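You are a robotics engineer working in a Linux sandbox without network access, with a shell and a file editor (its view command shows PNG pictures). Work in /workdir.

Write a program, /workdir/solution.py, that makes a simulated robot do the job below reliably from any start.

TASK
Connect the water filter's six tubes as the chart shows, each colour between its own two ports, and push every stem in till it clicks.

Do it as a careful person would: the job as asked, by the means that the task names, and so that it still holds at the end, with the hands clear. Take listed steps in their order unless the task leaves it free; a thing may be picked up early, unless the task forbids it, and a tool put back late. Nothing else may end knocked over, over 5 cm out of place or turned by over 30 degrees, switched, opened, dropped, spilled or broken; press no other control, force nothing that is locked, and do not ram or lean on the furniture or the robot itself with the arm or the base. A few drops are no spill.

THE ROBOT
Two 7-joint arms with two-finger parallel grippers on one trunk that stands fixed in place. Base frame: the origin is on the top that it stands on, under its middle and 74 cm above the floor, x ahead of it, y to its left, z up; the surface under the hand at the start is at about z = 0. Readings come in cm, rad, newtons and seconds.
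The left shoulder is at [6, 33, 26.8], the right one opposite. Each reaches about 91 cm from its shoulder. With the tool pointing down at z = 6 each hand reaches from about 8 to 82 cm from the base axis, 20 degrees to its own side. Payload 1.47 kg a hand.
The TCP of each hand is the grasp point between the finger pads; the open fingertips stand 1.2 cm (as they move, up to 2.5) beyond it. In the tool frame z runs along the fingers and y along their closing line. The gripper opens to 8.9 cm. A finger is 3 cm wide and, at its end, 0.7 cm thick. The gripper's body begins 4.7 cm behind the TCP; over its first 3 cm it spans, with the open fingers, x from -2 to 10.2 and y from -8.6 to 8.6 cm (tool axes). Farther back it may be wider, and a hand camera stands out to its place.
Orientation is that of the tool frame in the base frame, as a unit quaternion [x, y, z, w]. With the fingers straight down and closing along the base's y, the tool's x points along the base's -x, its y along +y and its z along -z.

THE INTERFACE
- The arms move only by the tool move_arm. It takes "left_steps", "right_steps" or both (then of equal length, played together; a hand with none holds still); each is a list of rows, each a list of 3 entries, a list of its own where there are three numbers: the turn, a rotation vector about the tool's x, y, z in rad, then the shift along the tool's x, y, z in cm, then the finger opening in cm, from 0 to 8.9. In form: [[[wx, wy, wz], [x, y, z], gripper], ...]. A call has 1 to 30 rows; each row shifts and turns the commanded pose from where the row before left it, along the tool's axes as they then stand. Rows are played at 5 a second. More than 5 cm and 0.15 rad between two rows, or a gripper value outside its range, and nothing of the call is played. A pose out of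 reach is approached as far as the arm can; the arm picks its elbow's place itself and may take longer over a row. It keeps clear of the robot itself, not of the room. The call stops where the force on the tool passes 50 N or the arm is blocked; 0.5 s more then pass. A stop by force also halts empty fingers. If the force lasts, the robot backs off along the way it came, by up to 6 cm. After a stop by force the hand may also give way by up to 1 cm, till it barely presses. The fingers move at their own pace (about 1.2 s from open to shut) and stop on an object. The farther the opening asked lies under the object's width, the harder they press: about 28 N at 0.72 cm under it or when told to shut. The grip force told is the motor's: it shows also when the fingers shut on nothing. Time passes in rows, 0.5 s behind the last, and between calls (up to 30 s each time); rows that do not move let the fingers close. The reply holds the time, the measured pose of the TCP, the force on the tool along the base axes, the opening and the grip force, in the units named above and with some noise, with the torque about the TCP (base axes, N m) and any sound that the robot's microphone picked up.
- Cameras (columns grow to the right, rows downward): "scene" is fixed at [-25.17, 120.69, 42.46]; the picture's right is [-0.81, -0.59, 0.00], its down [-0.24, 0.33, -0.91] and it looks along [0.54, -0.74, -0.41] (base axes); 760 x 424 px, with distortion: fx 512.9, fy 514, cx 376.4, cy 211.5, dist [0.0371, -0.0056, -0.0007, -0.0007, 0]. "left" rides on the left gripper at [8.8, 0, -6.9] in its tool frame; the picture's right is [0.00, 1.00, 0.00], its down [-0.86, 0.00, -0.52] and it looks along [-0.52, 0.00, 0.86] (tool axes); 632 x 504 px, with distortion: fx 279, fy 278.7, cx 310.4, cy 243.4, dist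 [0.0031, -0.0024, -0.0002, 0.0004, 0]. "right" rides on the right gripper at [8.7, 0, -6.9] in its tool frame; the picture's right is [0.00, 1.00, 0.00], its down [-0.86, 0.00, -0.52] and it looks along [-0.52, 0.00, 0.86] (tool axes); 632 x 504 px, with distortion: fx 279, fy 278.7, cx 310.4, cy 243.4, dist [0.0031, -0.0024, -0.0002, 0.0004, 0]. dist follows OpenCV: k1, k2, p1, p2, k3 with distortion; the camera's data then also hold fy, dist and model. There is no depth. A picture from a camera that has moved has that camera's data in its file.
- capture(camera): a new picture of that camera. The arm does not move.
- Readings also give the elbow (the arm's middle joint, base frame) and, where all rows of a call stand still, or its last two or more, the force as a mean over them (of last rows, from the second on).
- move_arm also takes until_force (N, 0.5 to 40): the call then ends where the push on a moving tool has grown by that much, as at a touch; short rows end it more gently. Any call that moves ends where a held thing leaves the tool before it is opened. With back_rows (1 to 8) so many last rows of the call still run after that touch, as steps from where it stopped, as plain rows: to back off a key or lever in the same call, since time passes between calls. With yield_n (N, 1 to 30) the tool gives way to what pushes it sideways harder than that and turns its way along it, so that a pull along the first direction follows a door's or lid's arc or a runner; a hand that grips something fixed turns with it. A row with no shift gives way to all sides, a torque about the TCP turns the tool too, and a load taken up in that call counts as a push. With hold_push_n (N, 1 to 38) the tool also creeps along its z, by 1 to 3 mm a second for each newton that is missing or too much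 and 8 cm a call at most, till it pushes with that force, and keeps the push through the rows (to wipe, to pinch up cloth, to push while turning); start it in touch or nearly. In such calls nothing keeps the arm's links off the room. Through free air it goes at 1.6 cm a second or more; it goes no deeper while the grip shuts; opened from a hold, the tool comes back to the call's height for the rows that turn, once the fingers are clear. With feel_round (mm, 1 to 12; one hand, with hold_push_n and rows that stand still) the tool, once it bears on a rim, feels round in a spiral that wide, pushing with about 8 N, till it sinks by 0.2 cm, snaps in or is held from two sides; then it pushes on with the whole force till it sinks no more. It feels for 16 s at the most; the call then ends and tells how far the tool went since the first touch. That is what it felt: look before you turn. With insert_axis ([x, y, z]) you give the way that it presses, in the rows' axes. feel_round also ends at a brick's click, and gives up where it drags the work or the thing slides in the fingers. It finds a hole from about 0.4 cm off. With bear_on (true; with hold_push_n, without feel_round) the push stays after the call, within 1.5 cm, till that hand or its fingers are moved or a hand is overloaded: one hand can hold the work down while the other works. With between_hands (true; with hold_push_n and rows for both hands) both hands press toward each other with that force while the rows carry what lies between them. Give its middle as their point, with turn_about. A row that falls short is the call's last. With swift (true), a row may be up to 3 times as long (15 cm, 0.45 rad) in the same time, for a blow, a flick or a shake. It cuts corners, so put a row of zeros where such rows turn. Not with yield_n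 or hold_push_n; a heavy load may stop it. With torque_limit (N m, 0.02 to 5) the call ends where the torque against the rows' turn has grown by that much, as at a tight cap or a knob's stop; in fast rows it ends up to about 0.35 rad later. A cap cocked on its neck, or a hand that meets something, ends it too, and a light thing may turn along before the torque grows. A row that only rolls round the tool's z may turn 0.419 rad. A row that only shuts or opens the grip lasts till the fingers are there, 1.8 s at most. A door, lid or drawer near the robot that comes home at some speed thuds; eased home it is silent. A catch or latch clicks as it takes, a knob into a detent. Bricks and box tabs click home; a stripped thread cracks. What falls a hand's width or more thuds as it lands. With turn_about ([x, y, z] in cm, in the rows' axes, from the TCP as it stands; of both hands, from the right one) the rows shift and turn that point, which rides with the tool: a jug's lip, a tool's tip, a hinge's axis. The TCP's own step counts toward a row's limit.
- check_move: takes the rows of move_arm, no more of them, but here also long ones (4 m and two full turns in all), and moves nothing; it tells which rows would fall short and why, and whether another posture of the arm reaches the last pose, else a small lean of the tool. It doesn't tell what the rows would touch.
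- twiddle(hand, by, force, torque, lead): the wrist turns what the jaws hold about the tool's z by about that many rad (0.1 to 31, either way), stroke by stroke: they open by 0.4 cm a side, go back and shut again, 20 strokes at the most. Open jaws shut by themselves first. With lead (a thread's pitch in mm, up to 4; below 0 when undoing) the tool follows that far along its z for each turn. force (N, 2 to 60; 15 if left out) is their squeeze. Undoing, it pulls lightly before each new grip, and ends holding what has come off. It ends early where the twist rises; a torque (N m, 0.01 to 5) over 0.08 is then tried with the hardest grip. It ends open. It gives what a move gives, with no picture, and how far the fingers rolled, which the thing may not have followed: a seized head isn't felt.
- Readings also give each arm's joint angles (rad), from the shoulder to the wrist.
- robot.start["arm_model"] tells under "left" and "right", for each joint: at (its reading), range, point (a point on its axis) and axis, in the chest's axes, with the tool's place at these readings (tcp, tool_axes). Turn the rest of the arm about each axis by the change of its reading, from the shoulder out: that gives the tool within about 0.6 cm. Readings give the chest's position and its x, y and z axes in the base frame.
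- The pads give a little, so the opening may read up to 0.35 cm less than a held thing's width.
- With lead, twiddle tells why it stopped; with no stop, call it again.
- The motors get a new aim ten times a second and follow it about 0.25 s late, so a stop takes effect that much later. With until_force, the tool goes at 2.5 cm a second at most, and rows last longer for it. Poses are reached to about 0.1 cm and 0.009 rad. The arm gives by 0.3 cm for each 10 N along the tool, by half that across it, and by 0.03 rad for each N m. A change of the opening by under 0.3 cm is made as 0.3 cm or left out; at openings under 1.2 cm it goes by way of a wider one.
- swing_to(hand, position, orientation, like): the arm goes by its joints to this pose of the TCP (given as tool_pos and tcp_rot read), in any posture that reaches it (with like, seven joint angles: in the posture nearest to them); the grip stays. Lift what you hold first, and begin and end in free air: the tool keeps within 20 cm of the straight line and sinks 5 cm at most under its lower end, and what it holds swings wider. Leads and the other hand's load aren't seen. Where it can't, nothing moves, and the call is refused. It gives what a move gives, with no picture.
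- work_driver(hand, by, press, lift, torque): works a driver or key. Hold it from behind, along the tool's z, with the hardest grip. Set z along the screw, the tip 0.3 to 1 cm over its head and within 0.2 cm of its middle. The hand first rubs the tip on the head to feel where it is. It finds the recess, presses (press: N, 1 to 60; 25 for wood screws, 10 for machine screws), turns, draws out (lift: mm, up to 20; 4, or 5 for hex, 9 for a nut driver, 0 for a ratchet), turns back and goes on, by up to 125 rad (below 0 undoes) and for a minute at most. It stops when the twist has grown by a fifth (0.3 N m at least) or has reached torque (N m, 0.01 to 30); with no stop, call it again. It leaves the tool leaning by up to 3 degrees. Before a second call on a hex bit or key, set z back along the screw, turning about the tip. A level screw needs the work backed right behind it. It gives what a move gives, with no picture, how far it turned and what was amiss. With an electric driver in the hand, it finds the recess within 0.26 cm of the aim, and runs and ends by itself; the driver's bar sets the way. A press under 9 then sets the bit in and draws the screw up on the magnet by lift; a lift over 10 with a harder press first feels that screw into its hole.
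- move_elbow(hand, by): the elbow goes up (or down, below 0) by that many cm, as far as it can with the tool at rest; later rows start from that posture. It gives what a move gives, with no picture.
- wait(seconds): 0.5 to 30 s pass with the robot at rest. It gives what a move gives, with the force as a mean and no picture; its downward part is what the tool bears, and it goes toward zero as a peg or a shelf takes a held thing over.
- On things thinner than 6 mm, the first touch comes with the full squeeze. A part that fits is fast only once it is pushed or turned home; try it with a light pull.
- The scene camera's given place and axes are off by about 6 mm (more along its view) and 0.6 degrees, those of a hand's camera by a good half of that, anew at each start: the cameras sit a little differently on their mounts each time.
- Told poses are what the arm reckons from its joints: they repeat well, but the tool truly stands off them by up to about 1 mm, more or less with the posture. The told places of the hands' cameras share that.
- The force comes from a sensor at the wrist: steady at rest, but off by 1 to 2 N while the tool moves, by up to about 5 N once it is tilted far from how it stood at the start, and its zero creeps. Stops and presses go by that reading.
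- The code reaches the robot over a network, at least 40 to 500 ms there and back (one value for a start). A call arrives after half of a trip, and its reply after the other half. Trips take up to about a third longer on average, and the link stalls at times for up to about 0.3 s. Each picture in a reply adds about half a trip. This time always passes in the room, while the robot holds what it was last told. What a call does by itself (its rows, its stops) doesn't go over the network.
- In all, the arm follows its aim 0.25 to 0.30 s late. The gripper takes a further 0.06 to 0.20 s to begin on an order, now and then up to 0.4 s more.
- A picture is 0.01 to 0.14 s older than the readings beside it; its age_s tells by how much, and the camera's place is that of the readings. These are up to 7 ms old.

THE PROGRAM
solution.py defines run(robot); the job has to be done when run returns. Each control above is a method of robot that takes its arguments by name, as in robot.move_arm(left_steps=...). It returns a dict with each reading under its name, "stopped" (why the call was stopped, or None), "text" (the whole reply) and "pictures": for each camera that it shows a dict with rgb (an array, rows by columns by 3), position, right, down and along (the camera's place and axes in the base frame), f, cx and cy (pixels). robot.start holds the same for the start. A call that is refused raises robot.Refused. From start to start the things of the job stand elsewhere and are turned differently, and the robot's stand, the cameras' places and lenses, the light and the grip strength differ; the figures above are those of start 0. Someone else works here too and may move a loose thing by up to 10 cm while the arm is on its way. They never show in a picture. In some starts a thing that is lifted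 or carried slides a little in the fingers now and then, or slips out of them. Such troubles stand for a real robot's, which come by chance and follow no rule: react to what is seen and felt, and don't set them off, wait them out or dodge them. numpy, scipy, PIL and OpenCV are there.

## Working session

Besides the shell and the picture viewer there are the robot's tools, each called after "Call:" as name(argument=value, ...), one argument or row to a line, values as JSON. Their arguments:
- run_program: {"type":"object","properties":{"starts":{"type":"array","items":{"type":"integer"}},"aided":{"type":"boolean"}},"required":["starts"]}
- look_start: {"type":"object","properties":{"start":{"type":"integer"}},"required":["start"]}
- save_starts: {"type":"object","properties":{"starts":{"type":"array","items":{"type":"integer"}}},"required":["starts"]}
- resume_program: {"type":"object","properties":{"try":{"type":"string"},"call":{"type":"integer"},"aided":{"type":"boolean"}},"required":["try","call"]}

Start 0 reads:
clock: 0.0
left_tool_pos: [6.85, 73.0, 33.53]
left_tcp_rot: [0.0, 1.0, 0.0, 0.0]
left_wrist_force: [0.0, 0.0, 0.0]
left_moment: [0.0, 0.0, 0.0]
left_width: 8.87
left_grip_force: 0.0
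left_joint angles: [-1.494, -0.267, -0.047, 2.009, -0.014, 1.4, 1.604]
left_elbow: [5.5, 30.41, 56.39]
right_tool_pos: [46.24, 1.71, 32.06]
right_tcp_rot: [-0.001, 1.0, -0.001, 0.0]
right_wrist_force: [0.0, 0.0, 0.0]
right_moment: [0.0, 0.0, 0.0]
right_width: 8.87
right_grip_force: 0.1
right_joint angles: [0.56, 0.185, 0.173, 1.552, -0.033, 1.408, -2.409]
right_elbow: [14.39, -26.68, 54.69]
chest position: [-0.01, 0.01, 26.8]
chest axes: [[1.0, 0.0004, 0.0], [-0.0004, 1.0, 0.0], [0.0, 0.0, 1.0]]
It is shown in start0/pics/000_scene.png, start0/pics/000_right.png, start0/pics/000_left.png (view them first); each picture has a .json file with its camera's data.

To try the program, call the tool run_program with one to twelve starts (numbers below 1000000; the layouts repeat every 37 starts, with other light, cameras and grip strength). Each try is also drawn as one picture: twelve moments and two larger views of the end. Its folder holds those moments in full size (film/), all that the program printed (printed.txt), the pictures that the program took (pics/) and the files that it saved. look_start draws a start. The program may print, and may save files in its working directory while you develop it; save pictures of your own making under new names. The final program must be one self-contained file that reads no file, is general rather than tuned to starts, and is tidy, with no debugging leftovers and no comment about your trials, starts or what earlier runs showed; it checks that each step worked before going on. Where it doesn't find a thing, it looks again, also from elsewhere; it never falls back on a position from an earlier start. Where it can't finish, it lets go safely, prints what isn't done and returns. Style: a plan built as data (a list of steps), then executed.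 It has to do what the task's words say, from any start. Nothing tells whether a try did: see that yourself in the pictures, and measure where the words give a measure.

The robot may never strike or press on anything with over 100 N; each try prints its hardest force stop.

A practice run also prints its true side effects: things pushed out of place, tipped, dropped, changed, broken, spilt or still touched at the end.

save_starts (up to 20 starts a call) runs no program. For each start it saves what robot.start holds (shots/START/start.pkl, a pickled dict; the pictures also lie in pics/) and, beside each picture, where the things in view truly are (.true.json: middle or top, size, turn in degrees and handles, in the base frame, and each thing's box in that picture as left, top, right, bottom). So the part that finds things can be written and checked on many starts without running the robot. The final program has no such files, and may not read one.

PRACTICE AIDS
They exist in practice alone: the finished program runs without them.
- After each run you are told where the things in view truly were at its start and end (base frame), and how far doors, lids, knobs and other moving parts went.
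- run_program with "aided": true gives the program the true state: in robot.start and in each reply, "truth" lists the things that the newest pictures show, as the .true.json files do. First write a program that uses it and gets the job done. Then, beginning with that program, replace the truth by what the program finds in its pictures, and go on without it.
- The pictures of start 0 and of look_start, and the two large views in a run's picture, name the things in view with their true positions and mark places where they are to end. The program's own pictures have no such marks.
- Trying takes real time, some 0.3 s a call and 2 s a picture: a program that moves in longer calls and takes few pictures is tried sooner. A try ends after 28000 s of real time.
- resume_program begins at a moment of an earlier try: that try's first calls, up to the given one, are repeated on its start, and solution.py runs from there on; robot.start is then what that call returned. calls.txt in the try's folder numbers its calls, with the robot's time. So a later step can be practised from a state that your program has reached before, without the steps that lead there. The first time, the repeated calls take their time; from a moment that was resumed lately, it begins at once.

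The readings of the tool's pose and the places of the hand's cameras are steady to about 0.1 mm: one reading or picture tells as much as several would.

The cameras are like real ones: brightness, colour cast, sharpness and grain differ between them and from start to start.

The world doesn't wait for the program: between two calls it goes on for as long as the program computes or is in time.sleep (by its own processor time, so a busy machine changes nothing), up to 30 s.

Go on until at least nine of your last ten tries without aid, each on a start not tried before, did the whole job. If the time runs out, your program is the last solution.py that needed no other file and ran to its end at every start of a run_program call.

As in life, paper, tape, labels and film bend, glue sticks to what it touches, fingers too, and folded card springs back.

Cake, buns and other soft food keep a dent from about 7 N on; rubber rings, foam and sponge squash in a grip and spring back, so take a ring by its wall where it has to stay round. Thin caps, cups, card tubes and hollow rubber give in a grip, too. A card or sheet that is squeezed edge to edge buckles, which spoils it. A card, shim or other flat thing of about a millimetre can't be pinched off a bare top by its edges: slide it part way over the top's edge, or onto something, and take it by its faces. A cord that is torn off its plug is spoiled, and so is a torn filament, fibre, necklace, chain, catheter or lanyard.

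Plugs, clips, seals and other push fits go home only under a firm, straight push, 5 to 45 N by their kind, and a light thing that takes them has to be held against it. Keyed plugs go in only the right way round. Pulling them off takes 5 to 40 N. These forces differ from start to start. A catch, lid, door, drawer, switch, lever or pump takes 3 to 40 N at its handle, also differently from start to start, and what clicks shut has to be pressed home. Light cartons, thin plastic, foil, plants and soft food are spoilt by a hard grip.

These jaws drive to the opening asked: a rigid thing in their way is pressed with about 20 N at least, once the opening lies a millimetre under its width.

```bash
cd /workdir; ls -laR . | head -50; for f in start0/pics/*.json; do echo $f; cat $f; echo; done; nproc; free -g; python3 -V; pip list 2>/dev/null
```

```text
.:
total 16
drwxr-xr-x  4 agent agent 4096 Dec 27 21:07 .
drwxr-xr-x 22 root  root  4096 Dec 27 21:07 ..
drwxr-xr-x  2 agent agent 4096 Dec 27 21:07 pics
drwxr-xr-x  3 agent agent 4096 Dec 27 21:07 start0

./pics:
total 8
drwxr-xr-x 2 agent agent 4096 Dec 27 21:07 .
drwxr-xr-x 4 agent agent 4096 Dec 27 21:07 ..

./start0:
total 12
drwxr-xr-x 3 agent agent 4096 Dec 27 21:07 .
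drwxr-xr-x 4 agent agent 4096 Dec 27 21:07 ..
drwxr-xr-x 2 agent agent 4096 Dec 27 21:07 pics

./start0/pics:
total 1436
drwxr-xr-x 2 agent agent   4096 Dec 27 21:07 .
drwxr-xr-x 3 agent agent   4096 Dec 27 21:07 ..
-rw-r--r-- 1 agent agent    272 Jan  1  1970 000_left.json
-rw-r--r-- 1 agent agent 476442 Jan  1  1970 000_left.png
-rw-r--r-- 1 agent agent    271 Jan  1  1970 000_right.json
-rw-r--r-- 1 agent agent 479748 Jan  1  1970 000_right.png
-rw-r--r-- 1 agent agent    277 Jan  1  1970 000_scene.json
-rw-r--r-- 1 agent agent 483982 Jan  1  1970 000_scene.png
start0/pics/000_left.json
{"position": [-2.0, 73.08, 40.41], "right": [-0.0008, 1.0, -0.0009], "down": [0.8565, 0.0011, 0.5163], "along": [0.5163, -0.0003, -0.8565], "f": 279.0, "cx": 310.4, "cy": 243.4, "fy": 278.7, "dist": [0.0031, -0.0024, -0.0002, 0.0004, 0], "model": "radial", "age_s": 0.026}
start0/pics/000_right.json
{"position": [37.55, 1.71, 39.03], "right": [-0.0028, 1.0, -0.0012], "down": [0.8561, 0.0031, 0.5168], "along": [0.5168, 0.0005, -0.8561], "f": 279.0, "cx": 310.4, "cy": 243.4, "fy": 278.7, "dist": [0.0031, -0.0024, -0.0002, 0.0004, 0], "model": "radial", "age_s": 0.046}
start0/pics/000_scene.json
{"position": [-25.17, 120.69, 42.46], "right": [-0.8073, -0.5902, 0.0], "down": [-0.2432, 0.3326, -0.9112], "along": [0.5378, -0.7356, -0.412], "f": 512.9, "cx": 376.4, "cy": 211.5, "fy": 514.0, "dist": [0.0371, -0.0056, -0.0007, -0.0007, 0], "model": "radial", "age_s": 0.041}
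2
               total        used        free      shared  buff/cache   available
Mem:               3           0           3           0           0           3
Swap:              0           0           0
Python 3.13.15
```

View /workdir/start0/pics/000_scene.png

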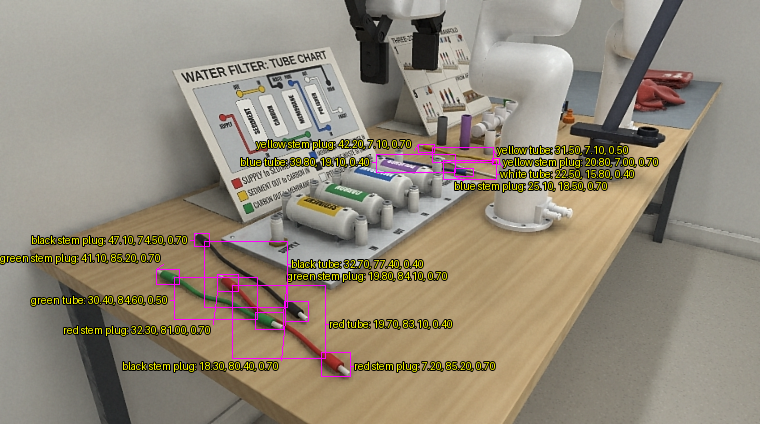

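View /workdir/start0/pics/000_right.png

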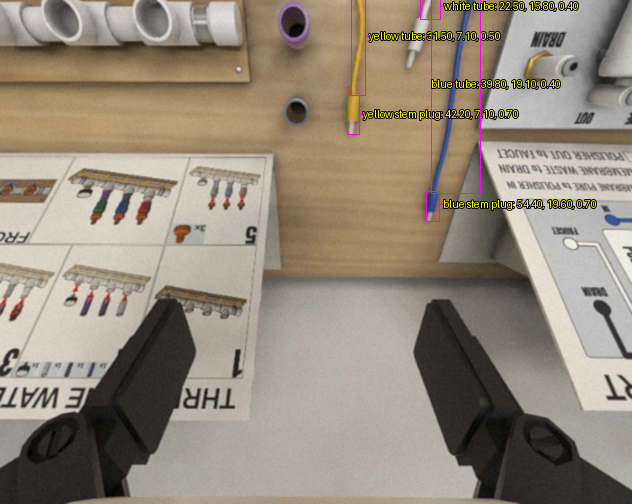

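View /workdir/start0/pics/000_left.png

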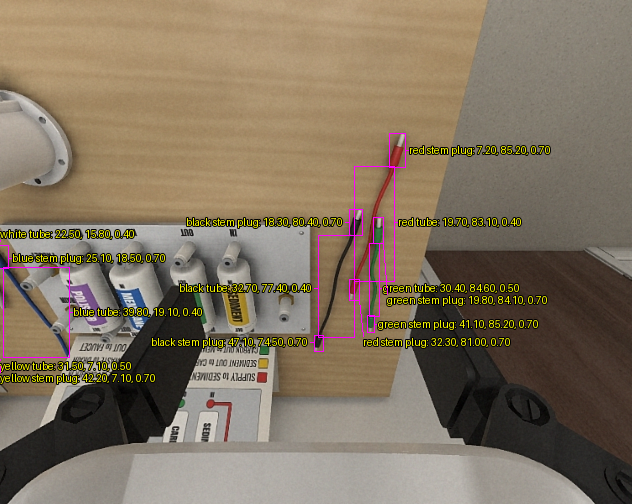

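Call:
save_starts(
  starts=[0,1,2,3,4,5,6,7,8,9,10,11,12,13,14,15,16,17,18,19],
)

```text
shots/0: start.pkl, pics/000_scene.true.json, pics/000_right.true.json, pics/000_left.true.json
shots/1: start.pkl, pics/000_scene.true.json, pics/000_right.true.json, pics/000_left.true.json
shots/2: start.pkl, pics/000_scene.true.json, pics/000_right.true.json, pics/000_left.true.json
shots/3: start.pkl, pics/000_scene.true.json, pics/000_right.true.json, pics/000_left.true.json
shots/4: start.pkl, pics/000_scene.true.json, pics/000_right.true.json, pics/000_left.true.json
shots/5: start.pkl, pics/000_scene.true.json, pics/000_right.true.json, pics/000_left.true.json
shots/6: start.pkl, pics/000_scene.true.json, pics/000_right.true.json, pics/000_left.true.json
shots/7: start.pkl, pics/000_scene.true.json, pics/000_right.true.json, pics/000_left.true.json
shots/8: start.pkl, pics/000_scene.true.json, pics/000_right.true.json, pics/000_left.true.json
shots/9: start.pkl, pics/000_scene.true.json, pics/000_right.true.json, pics/000_left.true.json
shots/10: start.pkl, pics/000_scene.true.json, pics/000_right.true.json, pics/000_left.true.json
shots/11: start.pkl, pics/000_scene.true.json, pics/000_right.true.json, pics/000_left.true.json
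shots/12: start.pkl, pics/000_scene.true.json, pics/000_right.true.json, pics/000_left.true.json
shots/13: start.pkl, pics/000_scene.true.json, pics/000_right.true.json, pics/000_left.true.json
shots/14: start.pkl, pics/000_scene.true.json, pics/000_right.true.json, pics/000_left.true.json
shots/15: start.pkl, pics/000_scene.true.json, pics/000_right.true.json, pics/000_left.true.json
shots/16: start.pkl, pics/000_scene.true.json, pics/000_right.true.json, pics/000_left.true.json
shots/17: start.pkl, pics/000_scene.true.json, pics/000_right.true.json, pics/000_left.true.json
shots/18: start.pkl, pics/000_scene.true.json, pics/000_right.true.json, pics/000_left.true.json
shots/19: start.pkl, pics/000_scene.true.json, pics/000_right.true.json, pics/000_left.true.json
```

```bash
cd /workdir; ls -R . | head -60; python3 -c "
import numpy, scipy, cv2, PIL; print(numpy.__version__, scipy.__version__, cv2.__version__, PIL.__version__)"; python3 -c "import matplotlib; print(matplotlib.__version__)"; python3 -c "import skimage"; python3 -c "import torch"; python3 -c "import mujoco"; which gcc g++ cc
```

```text
.:
pics
shots
start0

./pics:

./shots:
0
1
10
11
12
13
14
15
16
17
18
19
2
3
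4
5
6
7
8
9

./shots/0:
pics
start.pkl

./shots/0/pics:
000_left.json
000_left.png
000_left.true.json
000_right.json
000_right.png
000_right.true.json
000_scene.json
000_scene.png
000_scene.true.json

./shots/1:
pics
start.pkl

./shots/1/pics:
000_left.json
000_left.png
000_left.true.json
000_right.json
000_right.png
000_right.true.json
000_scene.json
000_scene.png
000_scene.true.json

./shots/10:
2.3.5 1.16.1 4.12.0 12.3.0Traceback (most recent call last):
  File "<string>", line 1, in <module>
    import matplotlib; print(matplotlib.__version__)
    ^^^^^^^^^^^^^^^^^
ModuleNotFoundError: No module named 'matplotlib'
Traceback (most recent call last):
  File "<string>", line 1, in <module>
    import skimage
ModuleNotFoundError: No module named 'skimage'
Traceback (most recent call last):
  File "<string>", line 1, in <module>
    import torch
ModuleNotFoundError: No module named 'torch'
which: no gcc in (/usr/local/sbin:/usr/local/bin:/usr/sbin:/usr/bin:/sbin:/bin)
which: no g++ in (/usr/local/sbin:/usr/local/bin:/usr/sbin:/usr/bin:/sbin:/bin)
which: no cc in (/usr/local/sbin:/usr/local/bin:/usr/sbin:/usr/bin:/sbin:/bin)
```

Call:
save_starts(
  starts=[20,21,22,23,24,25,26,27,28,29,30,31,32,33,34,35,36],
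)

```text
shots/20: start.pkl, pics/000_scene.true.json, pics/000_right.true.json, pics/000_left.true.json
shots/21: start.pkl, pics/000_scene.true.json, pics/000_right.true.json, pics/000_left.true.json
shots/22: start.pkl, pics/000_scene.true.json, pics/000_right.true.json, pics/000_left.true.json
shots/23: start.pkl, pics/000_scene.true.json, pics/000_right.true.json, pics/000_left.true.json
shots/24: start.pkl, pics/000_scene.true.json, pics/000_right.true.json, pics/000_left.true.json
shots/25: start.pkl, pics/000_scene.true.json, pics/000_right.true.json, pics/000_left.true.json
shots/26: start.pkl, pics/000_scene.true.json, pics/000_right.true.json, pics/000_left.true.json
shots/27: start.pkl, pics/000_scene.true.json, pics/000_right.true.json, pics/000_left.true.json
shots/28: start.pkl, pics/000_scene.true.json, pics/000_right.true.json, pics/000_left.true.json
shots/29: start.pkl, pics/000_scene.true.json, pics/000_right.true.json, pics/000_left.true.json
shots/30: start.pkl, pics/000_scene.true.json, pics/000_right.true.json, pics/000_left.true.json
shots/31: start.pkl, pics/000_scene.true.json, pics/000_right.true.json, pics/000_left.true.json
shots/32: start.pkl, pics/000_scene.true.json, pics/000_right.true.json, pics/000_left.true.json
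shots/33: start.pkl, pics/000_scene.true.json, pics/000_right.true.json, pics/000_left.true.json
shots/34: start.pkl, pics/000_scene.true.json, pics/000_right.true.json, pics/000_left.true.json
shots/35: start.pkl, pics/000_scene.true.json, pics/000_right.true.json, pics/000_left.true.json
shots/36: start.pkl, pics/000_scene.true.json, pics/000_right.true.json, pics/000_left.true.json
```

```bash
cd /workdir; cat shots/0/pics/000_scene.true.json; echo; cat shots/0/pics/000_left.true.json; echo; python3 -c "
import pickle
s=pickle.load(open('shots/0/start.pkl','rb'))
for k,v in s.items():
    if k=='pictures':
        for c,p in v.items(): print(c,{a:(b if a!='rgb' else b.shape) for a,b in p.items()})
    else: print(k,repr(v))
"
```

```text
{"time_s": 0.0, "things": [{"name": "red tube", "centre": [19.7, 83.1, 0.4], "corners": [[9.2, 84.9, 0.7], [30.3, 81.3, 0.7], [30.3, 81.3, 0.7], [9.2, 84.9, 0.7]], "top_z": 0.7, "box": [232, 285, 325, 358]}, {"name": "red stem plug", "centre": [7.2, 85.2, 0.7], "size": [1.4, 1.4, 4.4], "yaw": 80.0, "tilt": 90, "foot_top_z": [0.0, 1.4], "box": [321, 352, 350, 376]}, {"name": "red stem plug", "centre": [32.3, 81.0, 0.7], "size": [1.4, 1.4, 4.4], "yaw": 80.0, "tilt": 90, "foot_top_z": [0.0, 1.4], "box": [217, 274, 238, 291]}, {"name": "yellow tube", "centre": [31.5, 7.1, 0.5], "corners": [[22.8, 7.0, 0.7], [22.8, 7.0, 0.7], [40.2, 7.1, 0.7], [40.2, 7.1, 0.7]], "top_z": 0.7, "box": [432, 147, 493, 162]}, {"name": "yellow stem plug", "centre": [20.8, 7.0, 0.7], "size": [1.4, 1.4, 4.4], "yaw": 90.0, "tilt": 90, "foot_top_z": [0.0, 1.4], "box": [492, 158, 499, 164]}, {"name": "yellow stem plug", "centre": [42.2, 7.1, 0.7], "size": [1.4, 1.4, 4.4], "yaw": 90.0, "tilt": 90, "foot_top_z": [0.0, 1.4], "box": [418, 144, 434, 152]}, {"name": "green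 tube", "centre": [30.4, 84.6, 0.5], "corners": [[21.8, 84.2, 0.7], [21.8, 84.2, 0.7], [39.1, 85.1, 0.7], [39.1, 85.1, 0.7]], "top_z": 0.7, "box": [174, 277, 257, 319]}, {"name": "green stem plug", "centre": [19.8, 84.1, 0.7], "size": [1.4, 1.4, 4.4], "yaw": 93.0, "tilt": 90, "foot_top_z": [0.0, 1.4], "box": [255, 312, 283, 329]}, {"name": "green stem plug", "centre": [41.1, 85.2, 0.7], "size": [1.4, 1.4, 4.4], "yaw": 93.0, "tilt": 90, "foot_top_z": [0.0, 1.4], "box": [156, 269, 179, 284]}, {"name": "blue tube", "centre": [39.8, 19.1, 0.4], "corners": [[27.1, 18.6, 0.7], [27.1, 18.6, 0.7], [52.4, 19.5, 0.7], [52.4, 19.5, 0.7]], "top_z": 0.7, "box": [376, 154, 455, 172]}, {"name": "blue stem plug", "centre": [25.1, 18.5, 0.7], "size": [1.4, 1.4, 4.4], "yaw": 92.0, "tilt": 90, "foot_top_z": [0.0, 1.4], "box": [454, 168, 473, 176]}, {"name": "blue stem plug", "centre": [54.4, 19.6, 0.7], "size": [1.4, 1.4, 4.4], "yaw": 92.0, "tilt": 90, "foot_top_z": [0.0, 1.4]}, {"name": "black tube", "centre": [32.7, 77.4, 0.4], "corners": [[20.3, 80.0, 0.7], [45.2, 74.9, 0.7], [45.2, 74.9, 0.7], [20.3, 80.0, 0.7]], "top_z": 0.7, "box": [204, 241, 287, 307]}, {"name": "black stem plug", "centre": [18.3, 80.4, 0.7], "size": [1.4, 1.4, 4.4], "yaw": 79.0, "tilt": 90, "foot_top_z": [0.0, 1.4], "box": [285, 301, 308, 321]}, {"name": "black stem plug", "centre": [47.1, 74.5, 0.7], "size": [1.4, 1.4, 4.4], "yaw": 79.0, "tilt": 90, "foot_top_z": [0.0, 1.4], "box": [194, 233, 209, 246]}, {"name": "white tube", "centre": [22.5, 15.8, 0.4], "corners": [[12.0, 17.7, 0.7], [33.1, 13.8, 0.7], [33.1, 13.8, 0.7], [12.0, 17.7, 0.7]], "top_z": 0.7, "box": [443, 160, 496, 179]}]}
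{"time_s": 0.0, "things": [{"name": "red tube", "centre": [19.7, 83.1, 0.4], "corners": [[9.2, 84.9, 0.7], [30.3, 81.3, 0.7], [30.3, 81.3, 0.7], [9.2, 84.9, 0.7]], "top_z": 0.7, "box": [354, 166, 394, 281]}, {"name": "red stem plug", "centre": [7.2, 85.2, 0.7], "size": [1.4, 1.4, 4.4], "yaw": 80.0, "tilt": 90, "foot_top_z": [0.0, 1.4], "box": [389, 133, 405, 167]}, {"name": "red stem plug", "centre": [32.3, 81.0, 0.7], "size": [1.4, 1.4, 4.4], "yaw": 80.0, "tilt": 90, "foot_top_z": [0.0, 1.4], "box": [349, 279, 359, 300]}, {"name": "yellow tube", "centre": [31.5, 7.1, 0.5], "corners": [[22.8, 7.0, 0.7], [22.8, 7.0, 0.7], [40.2, 7.1, 0.7], [40.2, 7.1, 0.7]], "top_z": 0.7, "box": [-21, 309, -16, 320]}, {"name": "yellow stem plug", "centre": [20.8, 7.0, 0.7], "size": [1.4, 1.4, 4.4], "yaw": 90.0, "tilt": 90, "foot_top_z": [0.0, 1.4]}, {"name": "yellow stem plug", "centre": [42.2, 7.1, 0.7], "size": [1.4, 1.4, 4.4], "yaw": 90.0, "tilt": 90, "foot_top_z": [0.0, 1.4], "box": [-21, 316, -3, 335]}, {"name": "green tube", "centre": [30.4, 84.6, 0.5], "corners": [[21.8, 84.2, 0.7], [21.8, 84.2, 0.7], [39.1, 85.1, 0.7], [39.1, 85.1, 0.7]], "top_z": 0.7, "box": [369, 243, 379, 316]}, {"name": "green stem plug", "centre": [19.8, 84.1, 0.7], "size": [1.4, 1.4, 4.4], "yaw": 93.0, "tilt": 90, "foot_top_z": [0.0, 1.4], "box": [373, 217, 383, 243]}, {"name": "green stem plug", "centre": [41.1, 85.2, 0.7], "size": [1.4, 1.4, 4.4], "yaw": 93.0, "tilt": 90, "foot_top_z": [0.0, 1.4], "box": [367, 315, 374, 332]}, {"name": "blue tube", "centre": [39.8, 19.1, 0.4], "corners": [[27.1, 18.6, 0.7], [27.1, 18.6, 0.7], [52.4, 19.5, 0.7], [52.4, 19.5, 0.7]], "top_z": 0.7, "box": [3, 267, 69, 357]}, {"name": "blue stem plug", "centre": [25.1, 18.5, 0.7], "size": [1.4, 1.4, 4.4], "yaw": 92.0, "tilt": 90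, "foot_top_z": [0.0, 1.4], "box": [-14, 245, 8, 268]}, {"name": "blue stem plug", "centre": [54.4, 19.6, 0.7], "size": [1.4, 1.4, 4.4], "yaw": 92.0, "tilt": 90, "foot_top_z": [0.0, 1.4]}, {"name": "black tube", "centre": [32.7, 77.4, 0.4], "corners": [[20.3, 80.0, 0.7], [45.2, 74.9, 0.7], [45.2, 74.9, 0.7], [20.3, 80.0, 0.7]], "top_z": 0.7, "box": [318, 235, 354, 337]}, {"name": "black stem plug", "centre": [18.3, 80.4, 0.7], "size": [1.4, 1.4, 4.4], "yaw": 79.0, "tilt": 90, "foot_top_z": [0.0, 1.4], "box": [349, 209, 362, 235]}, {"name": "black stem plug", "centre": [47.1, 74.5, 0.7], "size": [1.4, 1.4, 4.4], "yaw": 79.0, "tilt": 90, "foot_top_z": [0.0, 1.4], "box": [314, 335, 323, 351]}, {"name": "white tube", "centre": [22.5, 15.8, 0.4], "corners": [[12.0, 17.7, 0.7], [33.1, 13.8, 0.7], [33.1, 13.8, 0.7], [12.0, 17.7, 0.7]], "top_z": 0.7, "box": [-22, 246, -2, 292]}]}
stopped None
text 'clock: 0.0\nleft_tool_pos: [6.85, 73.0, 33.53]\nleft_tcp_rot: [0.0, 1.0, 0.0, 0.0]\nleft_wrist_force: [0.0, 0.0, 0.0]\nleft_moment: [0.0, 0.0, 0.0]\nleft_width: 8.87\nleft_grip_force: 0.0\nleft_joint angles: [-1.494, -0.267, -0.047, 2.009, -0.014, 1.4, 1.604]\nleft_elbow: [5.5, 30.41, 56.39]\nright_tool_pos: [46.24, 1.71, 32.06]\nright_tcp_rot: [-0.001, 1.0, -0.001, 0.0]\nright_wrist_force: [0.0, 0.0, 0.0]\nright_moment: [0.0, 0.0, 0.0]\nright_width: 8.87\nright_grip_force: 0.1\nright_joint angles: [0.56, 0.185, 0.173, 1.552, -0.033, 1.408, -2.409]\nright_elbow: [14.39, -26.68, 54.69]\nchest position: [-0.01, 0.01, 26.8]\nchest axes: [[1.0, 0.0004, 0.0], [-0.0004, 1.0, 0.0], [0.0, 0.0, 1.0]]'
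clock 0.0
left_tool_pos [6.85, 73.0, 33.53]
left_tcp_rot [0.0, 1.0, 0.0, 0.0]
left_wrist_force [0.0, 0.0, 0.0]
left_moment [0.0, 0.0, 0.0]
left_width 8.87
left_grip_force 0.0
left_joint angles [-1.494, -0.267, -0.047, 2.009, -0.014, 1.4, 1.604]
left_elbow [5.5, 30.41, 56.39]
right_tool_pos [46.24, 1.71, 32.06]
right_tcp_rot [-0.001, 1.0, -0.001, 0.0]
right_wrist_force [0.0, 0.0, 0.0]
right_moment [0.0, 0.0, 0.0]
right_width 8.87
right_grip_force 0.1
right_joint angles [0.56, 0.185, 0.173, 1.552, -0.033, 1.408, -2.409]
right_elbow [14.39, -26.68, 54.69]
chest position [-0.01, 0.01, 26.8]
chest axes [[1.0, 0.0004, 0.0], [-0.0004, 1.0, 0.0], [0.0, 0.0, 1.0]]
scene {'position': array([-25.17, 120.69,  42.46]), 'right': array([-0.8073, -0.5902,  0.    ]), 'down': array([-0.2432,  0.3326, -0.9112]), 'along': array([ 0.5378, -0.7356, -0.412 ]), 'f': 512.9, 'cx': 376.4, 'cy': 211.5, 'fy': 514.0, 'dist': array([ 0.0371, -0.0056, -0.0007, -0.0007,  0.    ]), 'model': 'radial', 'age_s': 0.041, 'rgb': (424, 760, 3)}
right {'position': array([37.55,  1.71, 39.03]), 'right': array([-0.0028,  1.    , -0.0012]), 'down': array([0.8561, 0.0031, 0.5168]), 'along': array([ 5.168e-01,  5.000e-04, -8.561e-01]), 'f': 279.0, 'cx': 310.4, 'cy': 243.4, 'fy': 278.7, 'dist': array([ 0.0031, -0.0024, -0.0002,  0.0004,  0.    ]), 'model': 'radial', 'age_s': 0.046, 'rgb': (504, 632, 3)}
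left {'position': array([-2.  , 73.08, 40.41]), 'right': array([-8.e-04,  1.e+00, -9.e-04]), 'down': array([0.8565, 0.0011, 0.5163]), 'along': array([ 5.163e-01, -3.000e-04, -8.565e-01]), 'f': 279.0, 'cx': 310.4, 'cy': 243.4, 'fy': 278.7, 'dist': array([ 0.0031, -0.0024, -0.0002,  0.0004,  0.    ]), 'model': 'radial', 'age_s': 0.026, 'rgb': (504, 632, 3)}
arm_model {'left': {'at': [-1.49348, -0.26669, -0.0473, 2.00922, -0.01309, 1.3994, 1.60396], 'range': [[-3.05433, 3.05433], [-2.02458, 2.05949], [-3.05433, 3.05433], [-0.05236, 3.15905], [-3.05433, 3.05433], [-1.65806, 3.10669], [-3.05433, 3.05433]], 'point': [[6.0, 33.0, 0.0], [6.0, 33.0, 0.0], [5.4, 25.3, 28.27], [5.55, 30.37, 29.65], [6.63, 65.42, 31.42], [6.63, 65.42, 31.42], [6.89, 73.01, 21.72]], 'axis': [[0.0, 0.0, -1.0], [-0.997, 0.0772, 0.0], [0.0203, 0.2627, -0.9647], [-0.9994, 0.0316, -0.0125], [-0.0333, -0.9847, 0.1712], [-0.9994, 0.0338, 0.0005], [0.0005, 0.0007, 1.0]], 'slides': [False, False, False, False, False, False, False], 'tcp': [6.88, 73.0, 6.74], 'tool_axes': [[-1.0, 0.0007, 0.0005], [0.0007, 1.0, -0.0007], [-0.0005, -0.0007, -1.0]]}, 'right': {'at': [0.55955, 0.18483, 0.17226, 1.55142, -0.03281, 1.40883, -2.40855], 'range': [[-3.05433, 3.05433], [-2.02458, 2.05949], [-3.05433, 3.05433], [-0.05236, 3.15905], [-3.05433, 3.05433], [-1.65806, 3.10669], [-3.05433, 3.05433]], 'point': [[6.0, -33.0, 0.0], [6.0, -33.0, 0.0], [10.56, -30.14, 28.8], [14.39, -26.68, 27.85], [40.59, -3.39, 29.95], [40.59, -3.39, 29.95], [46.23, 1.7, 20.25]], 'axis': [[0.0, 0.0, 1.0], [-0.5308, 0.8475, 0.0], [0.1557, 0.0975, 0.983], [-0.6657, 0.7456, 0.0315], [0.7327, 0.661, -0.1619], [-0.6699, 0.7424, -0.0009], [0.0001, -0.0011, -1.0]], 'slides': [False, False, False, False, False, False, False], 'tcp': [46.23, 1.68, 5.27],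 'tool_axes': [[-1.0, -0.0012, -0.0001], [-0.0012, 1.0, -0.0011], [0.0001, -0.0011, -1.0]]}}
```

```bash
cd /workdir; mkdir -p v; cat > montage.py <<'E'
import sys,pickle,cv2,numpy as np
def sheet(ims,cols):
    h=max(i.shape[0] for i in ims); w=max(i.shape[1] for i in ims)
    rows=(len(ims)+cols-1)//cols
    o=np.zeros((rows*h,cols*w,3),np.uint8)
    for k,i in enumerate(ims):
        o[k//cols*h:k//cols*h+i.shape[0],k%cols*w:k%cols*w+i.shape[1]]=i
    return o
if __name__=='__main__':
    cam=sys.argv[1]; out=sys.argv[2]; cols=int(sys.argv[3]); sc=float(sys.argv[4]); ims=[]
    for s in sys.argv[5:]:
        d=pickle.load(open(f'shots/{s}/start.pkl','rb'))
        im=cv2.resize(d['pictures'][cam]['rgb'][...,::-1].copy(),None,fx=sc,fy=sc,interpolation=cv2.INTER_AREA if sc<1 else cv2.INTER_CUBIC)
        cv2.putText(im,s,(5,25),0,0.9,(0,0,255),2); ims.append(im)
    cv2.imwrite(out,sheet(ims,cols))
E
python3 montage.py scene v/a.png 3 0.85 0 1 2 3 4 5 6 7 8 9 10 11
python3 - <<'E'
import pickle,json,numpy as np
for s in range(37):
    d=pickle.load(open(f'/workdir/shots/{s}/start.pkl','rb'))
    th={}
    for c in ('scene','left','right'):
        for t in json.load(open(f'/workdir/shots/{s}/pics/000_{c}.true.json'))['things']:
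            th[(t['name'],tuple(t['centre']))]=t
    print(s,d['left_tool_pos'],d['right_tool_pos'],np.round(d['pictures']['scene']['position']),d['chest position'],d['arm_model']['left']['point'][0])
    print('    ',' '.join(f"{k[0][:-5]}({k[1][0]:.0f},{k[1][1]:.0f},L{np.linalg.norm(np.subtract(t['corners'][0],t['corners'][2])):.1f})" for k,t in th.items() if k[0].endswith('tube')), set(k[0] for k in th if 'tube' not in k[0] and 'stem' not in k[0]))
E
```

```text
0 [6.85, 73.0, 33.53] [46.24, 1.71, 32.06] [-25. 121.  42.] [-0.01, 0.01, 26.8] [6.0, 33.0, 0.0]
     red(20,83,L21.4) yellow(32,7,L17.4) green(30,85,L17.3) blue(40,19,L25.3) black(33,77,L25.4) white(22,16,L21.5) set()
1 [6.85, 73.06, 35.92] [38.74, 6.07, 30.92] [  1. 143.  34.] [-0.0, 0.01, 26.79] [6.0, 33.0, 0.0]
     red(30,82,L21.4) yellow(20,12,L17.4) green(24,87,L17.5) blue(35,20,L25.4) black(29,76,L25.4) white(34,11,L21.3) set()
2 [6.81, 73.04, 37.06] [46.3, 0.4, 27.09] [-34. 124.  40.] [-0.01, 0.01, 26.8] [6.0, 33.0, 0.0]
     red(23,77,L21.5) yellow(24,13,L17.4) green(21,86,L17.4) blue(28,21,L25.4) black(32,80,L25.4) white(20,12,L21.5) set()
3 [6.84, 73.03, 36.06] [46.28, 1.02, 31.35] [-15. 138.  35.] [-0.02, -0.01, 26.8] [6.0, 33.0, 0.0]
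     red(25,81,L21.5) yellow(20,18,L17.4) green(35,86,L17.4) blue(39,18,L25.4) black(32,83,L25.4) white(42,13,L21.4) set()
4 [6.81, 73.04, 36.95] [31.63, 4.82, 37.22] [-18. 123.  44.] [0.01, -0.01, 26.81] [6.0, 33.0, 0.0]
     red(48,82,L21.4) yellow(38,11,L17.5) green(39,87,L17.4) blue(32,19,L25.4) black(27,78,L25.3) white(25,15,L21.5) set()
5 [6.83, 73.02, 34.73] [48.88, 3.59, 29.98] [  6.  69. 111.] [-0.0, 0.0, 26.82] [6.0, 33.0, 0.0]
     red(25,77,L21.4) yellow(24,8,L17.4) green(37,84,L17.4) blue(39,20,L25.4) black(40,73,L25.4) white(32,13,L21.4) set()
6 [6.68, 73.05, 34.54] [31.62, 5.3, 37.75] [  2.  66. 110.] [0.01, -0.0, 26.8] [6.0, 33.0, 0.0]
     red(25,82,L21.4) yellow(26,8,L17.4) green(27,86,L17.4) blue(24,18,L25.4) black(21,75,L25.4) white(40,17,L21.4) set()
7 [6.77, 73.1, 37.7] [39.05, 3.0, 31.85] [-19. 123.  37.] [0.0, -0.01, 26.8] [6.0, 33.0, 0.0]
     red(37,85,L21.4) yellow(39,7,L17.4) green(22,79,L17.4) blue(42,22,L25.4) black(44,78,L25.4) white(38,16,L21.4) set()
8 [6.83, 73.05, 28.44] [38.99, 4.17, 35.56] [-22. 128.  37.] [-0.02, -0.0, 26.79] [6.0, 33.0, 0.0]
     red(26,82,L21.4) yellow(21,15,L17.4) green(39,84,L17.4) blue(41,19,L25.5) black(38,76,L25.4) white(36,12,L21.4) set()
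9 [6.75, 73.07, 37.55] [46.25, 1.39, 32.08] [-10. 129.  49.] [0.02, 0.0, 26.8] [6.0, 33.0, 0.0]
     red(34,81,L21.4) yellow(40,8,L17.4) green(41,90,L17.4) blue(38,21,L25.4) black(37,78,L25.4) white(34,12,L21.4) set()
10 [6.85, 73.06, 28.09] [38.51, 7.08, 32.2] [-27. 119.  45.] [0.0, -0.0, 26.79] [6.0, 33.0, 0.0]
     red(22,82,L21.4) yellow(37,9,L17.4) green(33,88,L17.4) blue(27,17,L25.4) black(46,78,L25.4) white(20,19,L21.3) set()
11 [36.79, 55.56, 37.76] [39.05, 3.23, 36.29] [-14. 137.  40.] [0.01, 0.01, 26.8] [6.0, 33.0, 0.0]
     red(42,75,L21.3) yellow(21,7,L17.4) green(38,87,L17.4) blue(45,21,L25.4) black(34,78,L25.4) white(40,15,L21.5) set()
12 [6.85, 73.06, 31.3] [46.26, 1.34, 29.47] [-30. 117.  37.] [0.03, 0.0, 26.81] [6.0, 33.0, 0.0]
     red(26,81,L21.4) yellow(36,14,L17.5) green(23,86,L17.4) blue(37,20,L25.4) black(38,77,L25.3) white(34,11,L21.4) set()
13 [6.73, 73.05, 29.82] [31.75, 4.27, 36.98] [  6.  50. 115.] [0.01, 0.01, 26.81] [6.0, 33.0, 0.0]
     red(34,81,L21.4) yellow(21,15,L17.3) green(38,85,L17.4) blue(46,16,L25.4) black(36,77,L25.4) white(28,14,L21.5) set()
14 [6.81, 73.05, 27.91] [31.63, 4.89, 37.02] [  2.  52. 110.] [-0.0, -0.01, 26.79] [6.0, 33.0, 0.0]
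     red(23,78,L21.5) yellow(37,9,L17.4) green(39,89,L17.4) blue(38,18,L25.4) black(36,81,L25.3) white(28,13,L21.4) set()
15 [6.77, 73.03, 37.73] [46.17, 3.17, 29.53] [-25. 119.  45.] [0.0, 0.0, 26.8] [6.0, 33.0, 0.0]
     red(20,74,L21.3) yellow(40,9,L17.4) green(38,86,L17.4) blue(25,20,L25.4) black(32,82,L25.4) white(32,13,L21.4) set()
16 [6.83, 73.1, 37.84] [38.85, 5.1, 28.65] [-10. 138.  38.] [-0.01, 0.01, 26.79] [6.0, 33.0, 0.0]
     red(24,83,L21.4) yellow(24,8,L17.5) green(38,86,L17.4) blue(41,18,L25.4) black(29,77,L25.5) white(25,17,L21.4) set()
17 [6.8, 73.03, 37.77] [38.93, 4.23, 32.28] [  2.  45. 111.] [-0.0, -0.0, 26.79] [6.0, 33.0, 0.0]
     red(24,84,L21.3) yellow(36,8,L17.4) green(33,87,L17.5) blue(28,18,L25.5) black(31,79,L25.4) white(39,18,L21.4) set()
18 [6.91, 73.07, 33.36] [38.74, 5.84, 30.64] [-23. 133.  35.] [-0.01, -0.01, 26.8] [6.0, 33.0, 0.0]
     red(22,79,L21.4) yellow(26,9,L17.4) green(25,85,L17.4) blue(29,21,L25.4) black(38,78,L25.3) white(41,13,L21.5) set()
19 [6.8, 73.06, 34.62] [38.86, 4.91, 32.33] [  0.  34. 110.] [0.01, 0.0, 26.79] [6.0, 33.0, 0.0]
     red(24,79,L21.4) yellow(28,8,L17.4) green(30,86,L17.4) blue(30,20,L25.4) black(36,80,L25.4) white(28,13,L21.4) set()
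20 [6.83, 73.06, 37.29] [38.95, 4.07, 33.48] [-22. 133.  33.] [-0.01, 0.02, 26.79] [6.0, 33.0, 0.0]
     red(37,83,L21.4) yellow(23,8,L17.4) green(25,86,L17.4) blue(29,20,L25.4) black(27,78,L25.4) white(25,16,L21.3) set()
21 [6.78, 73.03, 30.3] [46.21, 1.97, 29.91] [ -5. 131.  50.] [0.01, 0.0, 26.79] [6.0, 33.0, 0.0]
     red(43,86,L21.4) yellow(35,8,L17.4) green(34,88,L17.4) blue(39,20,L25.4) black(28,81,L25.4) white(22,17,L21.4) set()
22 [6.79, 73.01, 30.0] [46.23, 2.29, 31.23] [-33. 116.  41.] [-0.01, 0.01, 26.8] [6.0, 33.0, 0.0]
     red(23,79,L21.4) yellow(26,9,L17.4) green(33,84,L17.5) blue(34,21,L25.4) black(28,77,L25.4) white(44,15,L21.4) set()
23 [6.82, 73.05, 33.55] [46.26, 1.71, 26.86] [  2. 133.  44.] [0.01, 0.02, 26.8] [6.0, 33.0, 0.0]
     red(40,80,L21.4) yellow(38,7,L17.4) green(20,82,L17.4) blue(37,20,L25.4) black(38,76,L25.4) white(23,16,L21.4) set()
24 [6.89, 73.06, 34.32] [46.26, 1.87, 36.18] [-28. 118.  50.] [-0.01, 0.01, 26.8] [6.0, 33.0, 0.0]
     red(37,78,L21.4) yellow(25,10,L17.4) green(40,87,L17.4) blue(46,20,L25.4) black(30,78,L25.4) white(19,18,L21.4) set()
25 [6.84, 73.03, 36.81] [39.03, 2.9, 36.44] [-32. 129.  35.] [0.01, -0.0, 26.81] [6.0, 33.0, 0.0]
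     red(25,74,L21.4) yellow(23,7,L17.4) green(20,84,L17.4) blue(47,21,L25.4) black(34,79,L25.4) white(29,18,L21.4) set()
26 [6.79, 73.06, 37.25] [38.84, 4.8, 32.2] [-14. 131.  36.] [0.01, 0.02, 26.79] [6.0, 33.0, 0.0]
     red(26,78,L21.4) yellow(38,7,L17.4) green(18,84,L17.3) blue(33,14,L25.5) black(40,76,L25.4) white(33,16,L21.4) set()
27 [6.85, 73.05, 34.38] [45.52, 8.22, 29.44] [ -0.  68. 107.] [0.01, 0.01, 26.81] [6.0, 33.0, 0.0]
     red(22,78,L21.4) yellow(30,8,L17.4) green(38,83,L17.3) blue(34,19,L25.4) black(40,74,L25.4) white(37,15,L21.4) set()
28 [6.8, 73.06, 36.31] [50.34, 1.07, 27.04] [-15. 128.  50.] [-0.0, 0.01, 26.79] [6.0, 33.0, 0.0]
     red(43,84,L21.4) yellow(30,9,L17.4) green(24,84,L17.3) blue(39,20,L25.4) black(38,80,L25.4) white(46,11,L21.5) set()
29 [36.24, 40.61, 36.11] [38.68, 6.36, 30.28] [  1.  53. 112.] [0.02, 0.02, 26.81] [6.0, 33.0, 0.0]
     red(42,88,L21.4) yellow(33,8,L17.4) green(33,89,L17.5) blue(26,22,L25.4) black(39,79,L25.4) white(40,17,L21.4) set()
30 [6.8, 73.04, 35.6] [38.68, 6.19, 32.13] [ -2. 126.  68.] [-0.0, 0.02, 26.82] [6.0, 33.0, 0.0]
     red(35,79,L21.4) yellow(26,7,L17.5) green(33,89,L17.4) blue(36,17,L25.4) black(22,80,L25.4) white(33,13,L21.4) set()
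31 [6.83, 73.03, 37.73] [38.47, 7.39, 32.16] [-21. 127.  44.] [0.02, -0.02, 26.8] [6.0, 33.0, 0.0]
     red(23,82,L21.5) yellow(31,7,L17.4) green(35,77,L17.4) blue(42,22,L25.4) black(26,77,L25.4) white(23,12,L21.3) set()
32 [6.82, 73.05, 27.86] [38.96, 3.99, 29.31] [-29. 128.  40.] [0.01, -0.01, 26.78] [6.0, 33.0, 0.0]
     red(46,80,L21.4) yellow(23,7,L17.4) green(35,83,L17.5) blue(38,18,L25.4) black(33,77,L25.4) white(34,12,L21.4) set()
33 [6.79, 73.05, 34.31] [46.26, 1.93, 30.13] [-28. 118.  35.] [-0.0, -0.01, 26.78] [6.0, 33.0, 0.0]
     red(26,77,L21.4) yellow(33,8,L17.4) green(29,87,L17.4) blue(31,19,L25.4) black(42,74,L25.5) white(22,14,L21.4) set()
34 [6.83, 73.06, 37.35] [46.05, 4.28, 27.16] [-26. 122.  54.] [-0.02, -0.0, 26.79] [6.0, 33.0, 0.0]
     red(29,82,L21.4) yellow(24,10,L17.3) green(37,89,L17.5) blue(30,20,L25.4) black(39,76,L25.4) white(36,16,L21.4) set()
35 [6.79, 73.03, 37.72] [38.74, 5.7, 32.79] [-35. 122.  45.] [0.0, -0.02, 26.78] [6.0, 33.0, 0.0]
     red(30,82,L21.4) yellow(23,10,L17.5) green(40,82,L17.4) blue(41,17,L25.4) black(26,75,L25.4) white(35,12,L21.4) set()
36 [6.92, 73.03, 30.09] [38.4, 7.79, 30.17] [-27. 131.  50.] [-0.01, 0.02, 26.82] [6.0, 33.0, 0.0]
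     red(42,82,L21.5) yellow(18,13,L17.4) green(23,86,L17.4) blue(31,19,L25.3) black(37,81,L25.5) white(32,14,L21.5) set()
```

View /workdir/v/a.png

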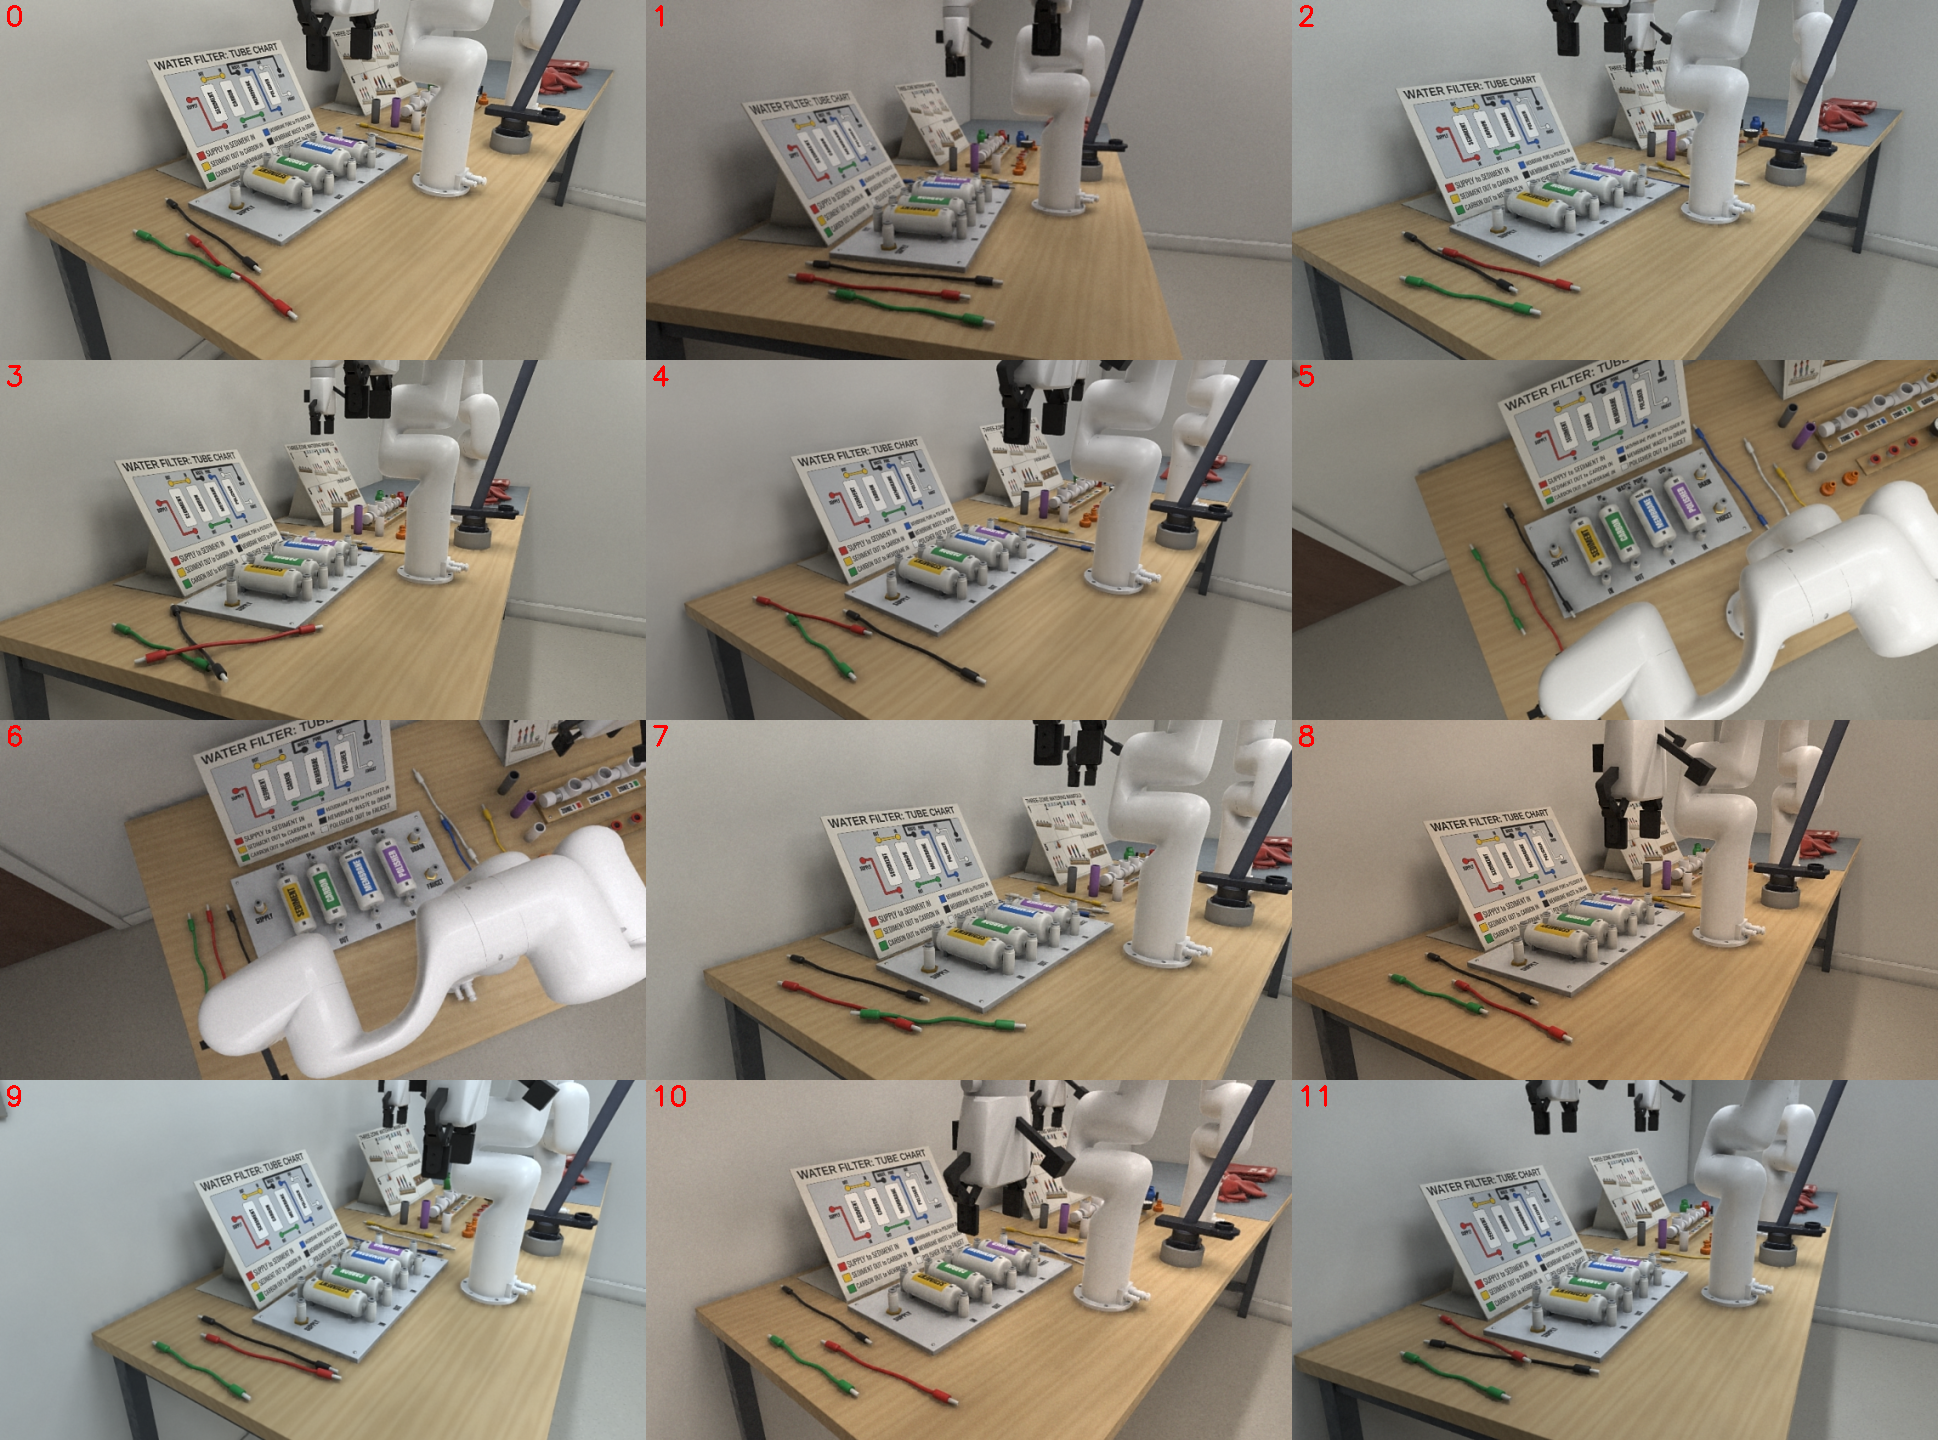

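```bash
cd /workdir; python3 montage.py scene v/a.png 4 0.65 $(seq 12 36); python3 - <<'E'
import pickle,cv2
d=pickle.load(open('/workdir/shots/11/start.pkl','rb'))
e=pickle.load(open('/workdir/shots/29/start.pkl','rb'))
import numpy as np
cv2.imwrite('/workdir/v/b.png',cv2.resize(np.hstack([d['pictures']['left']['rgb'],e['pictures']['left']['rgb']])[...,::-1],None,fx=1.5,fy=1.5,interpolation=cv2.INTER_CUBIC))
E
```

```text
(no output)
```

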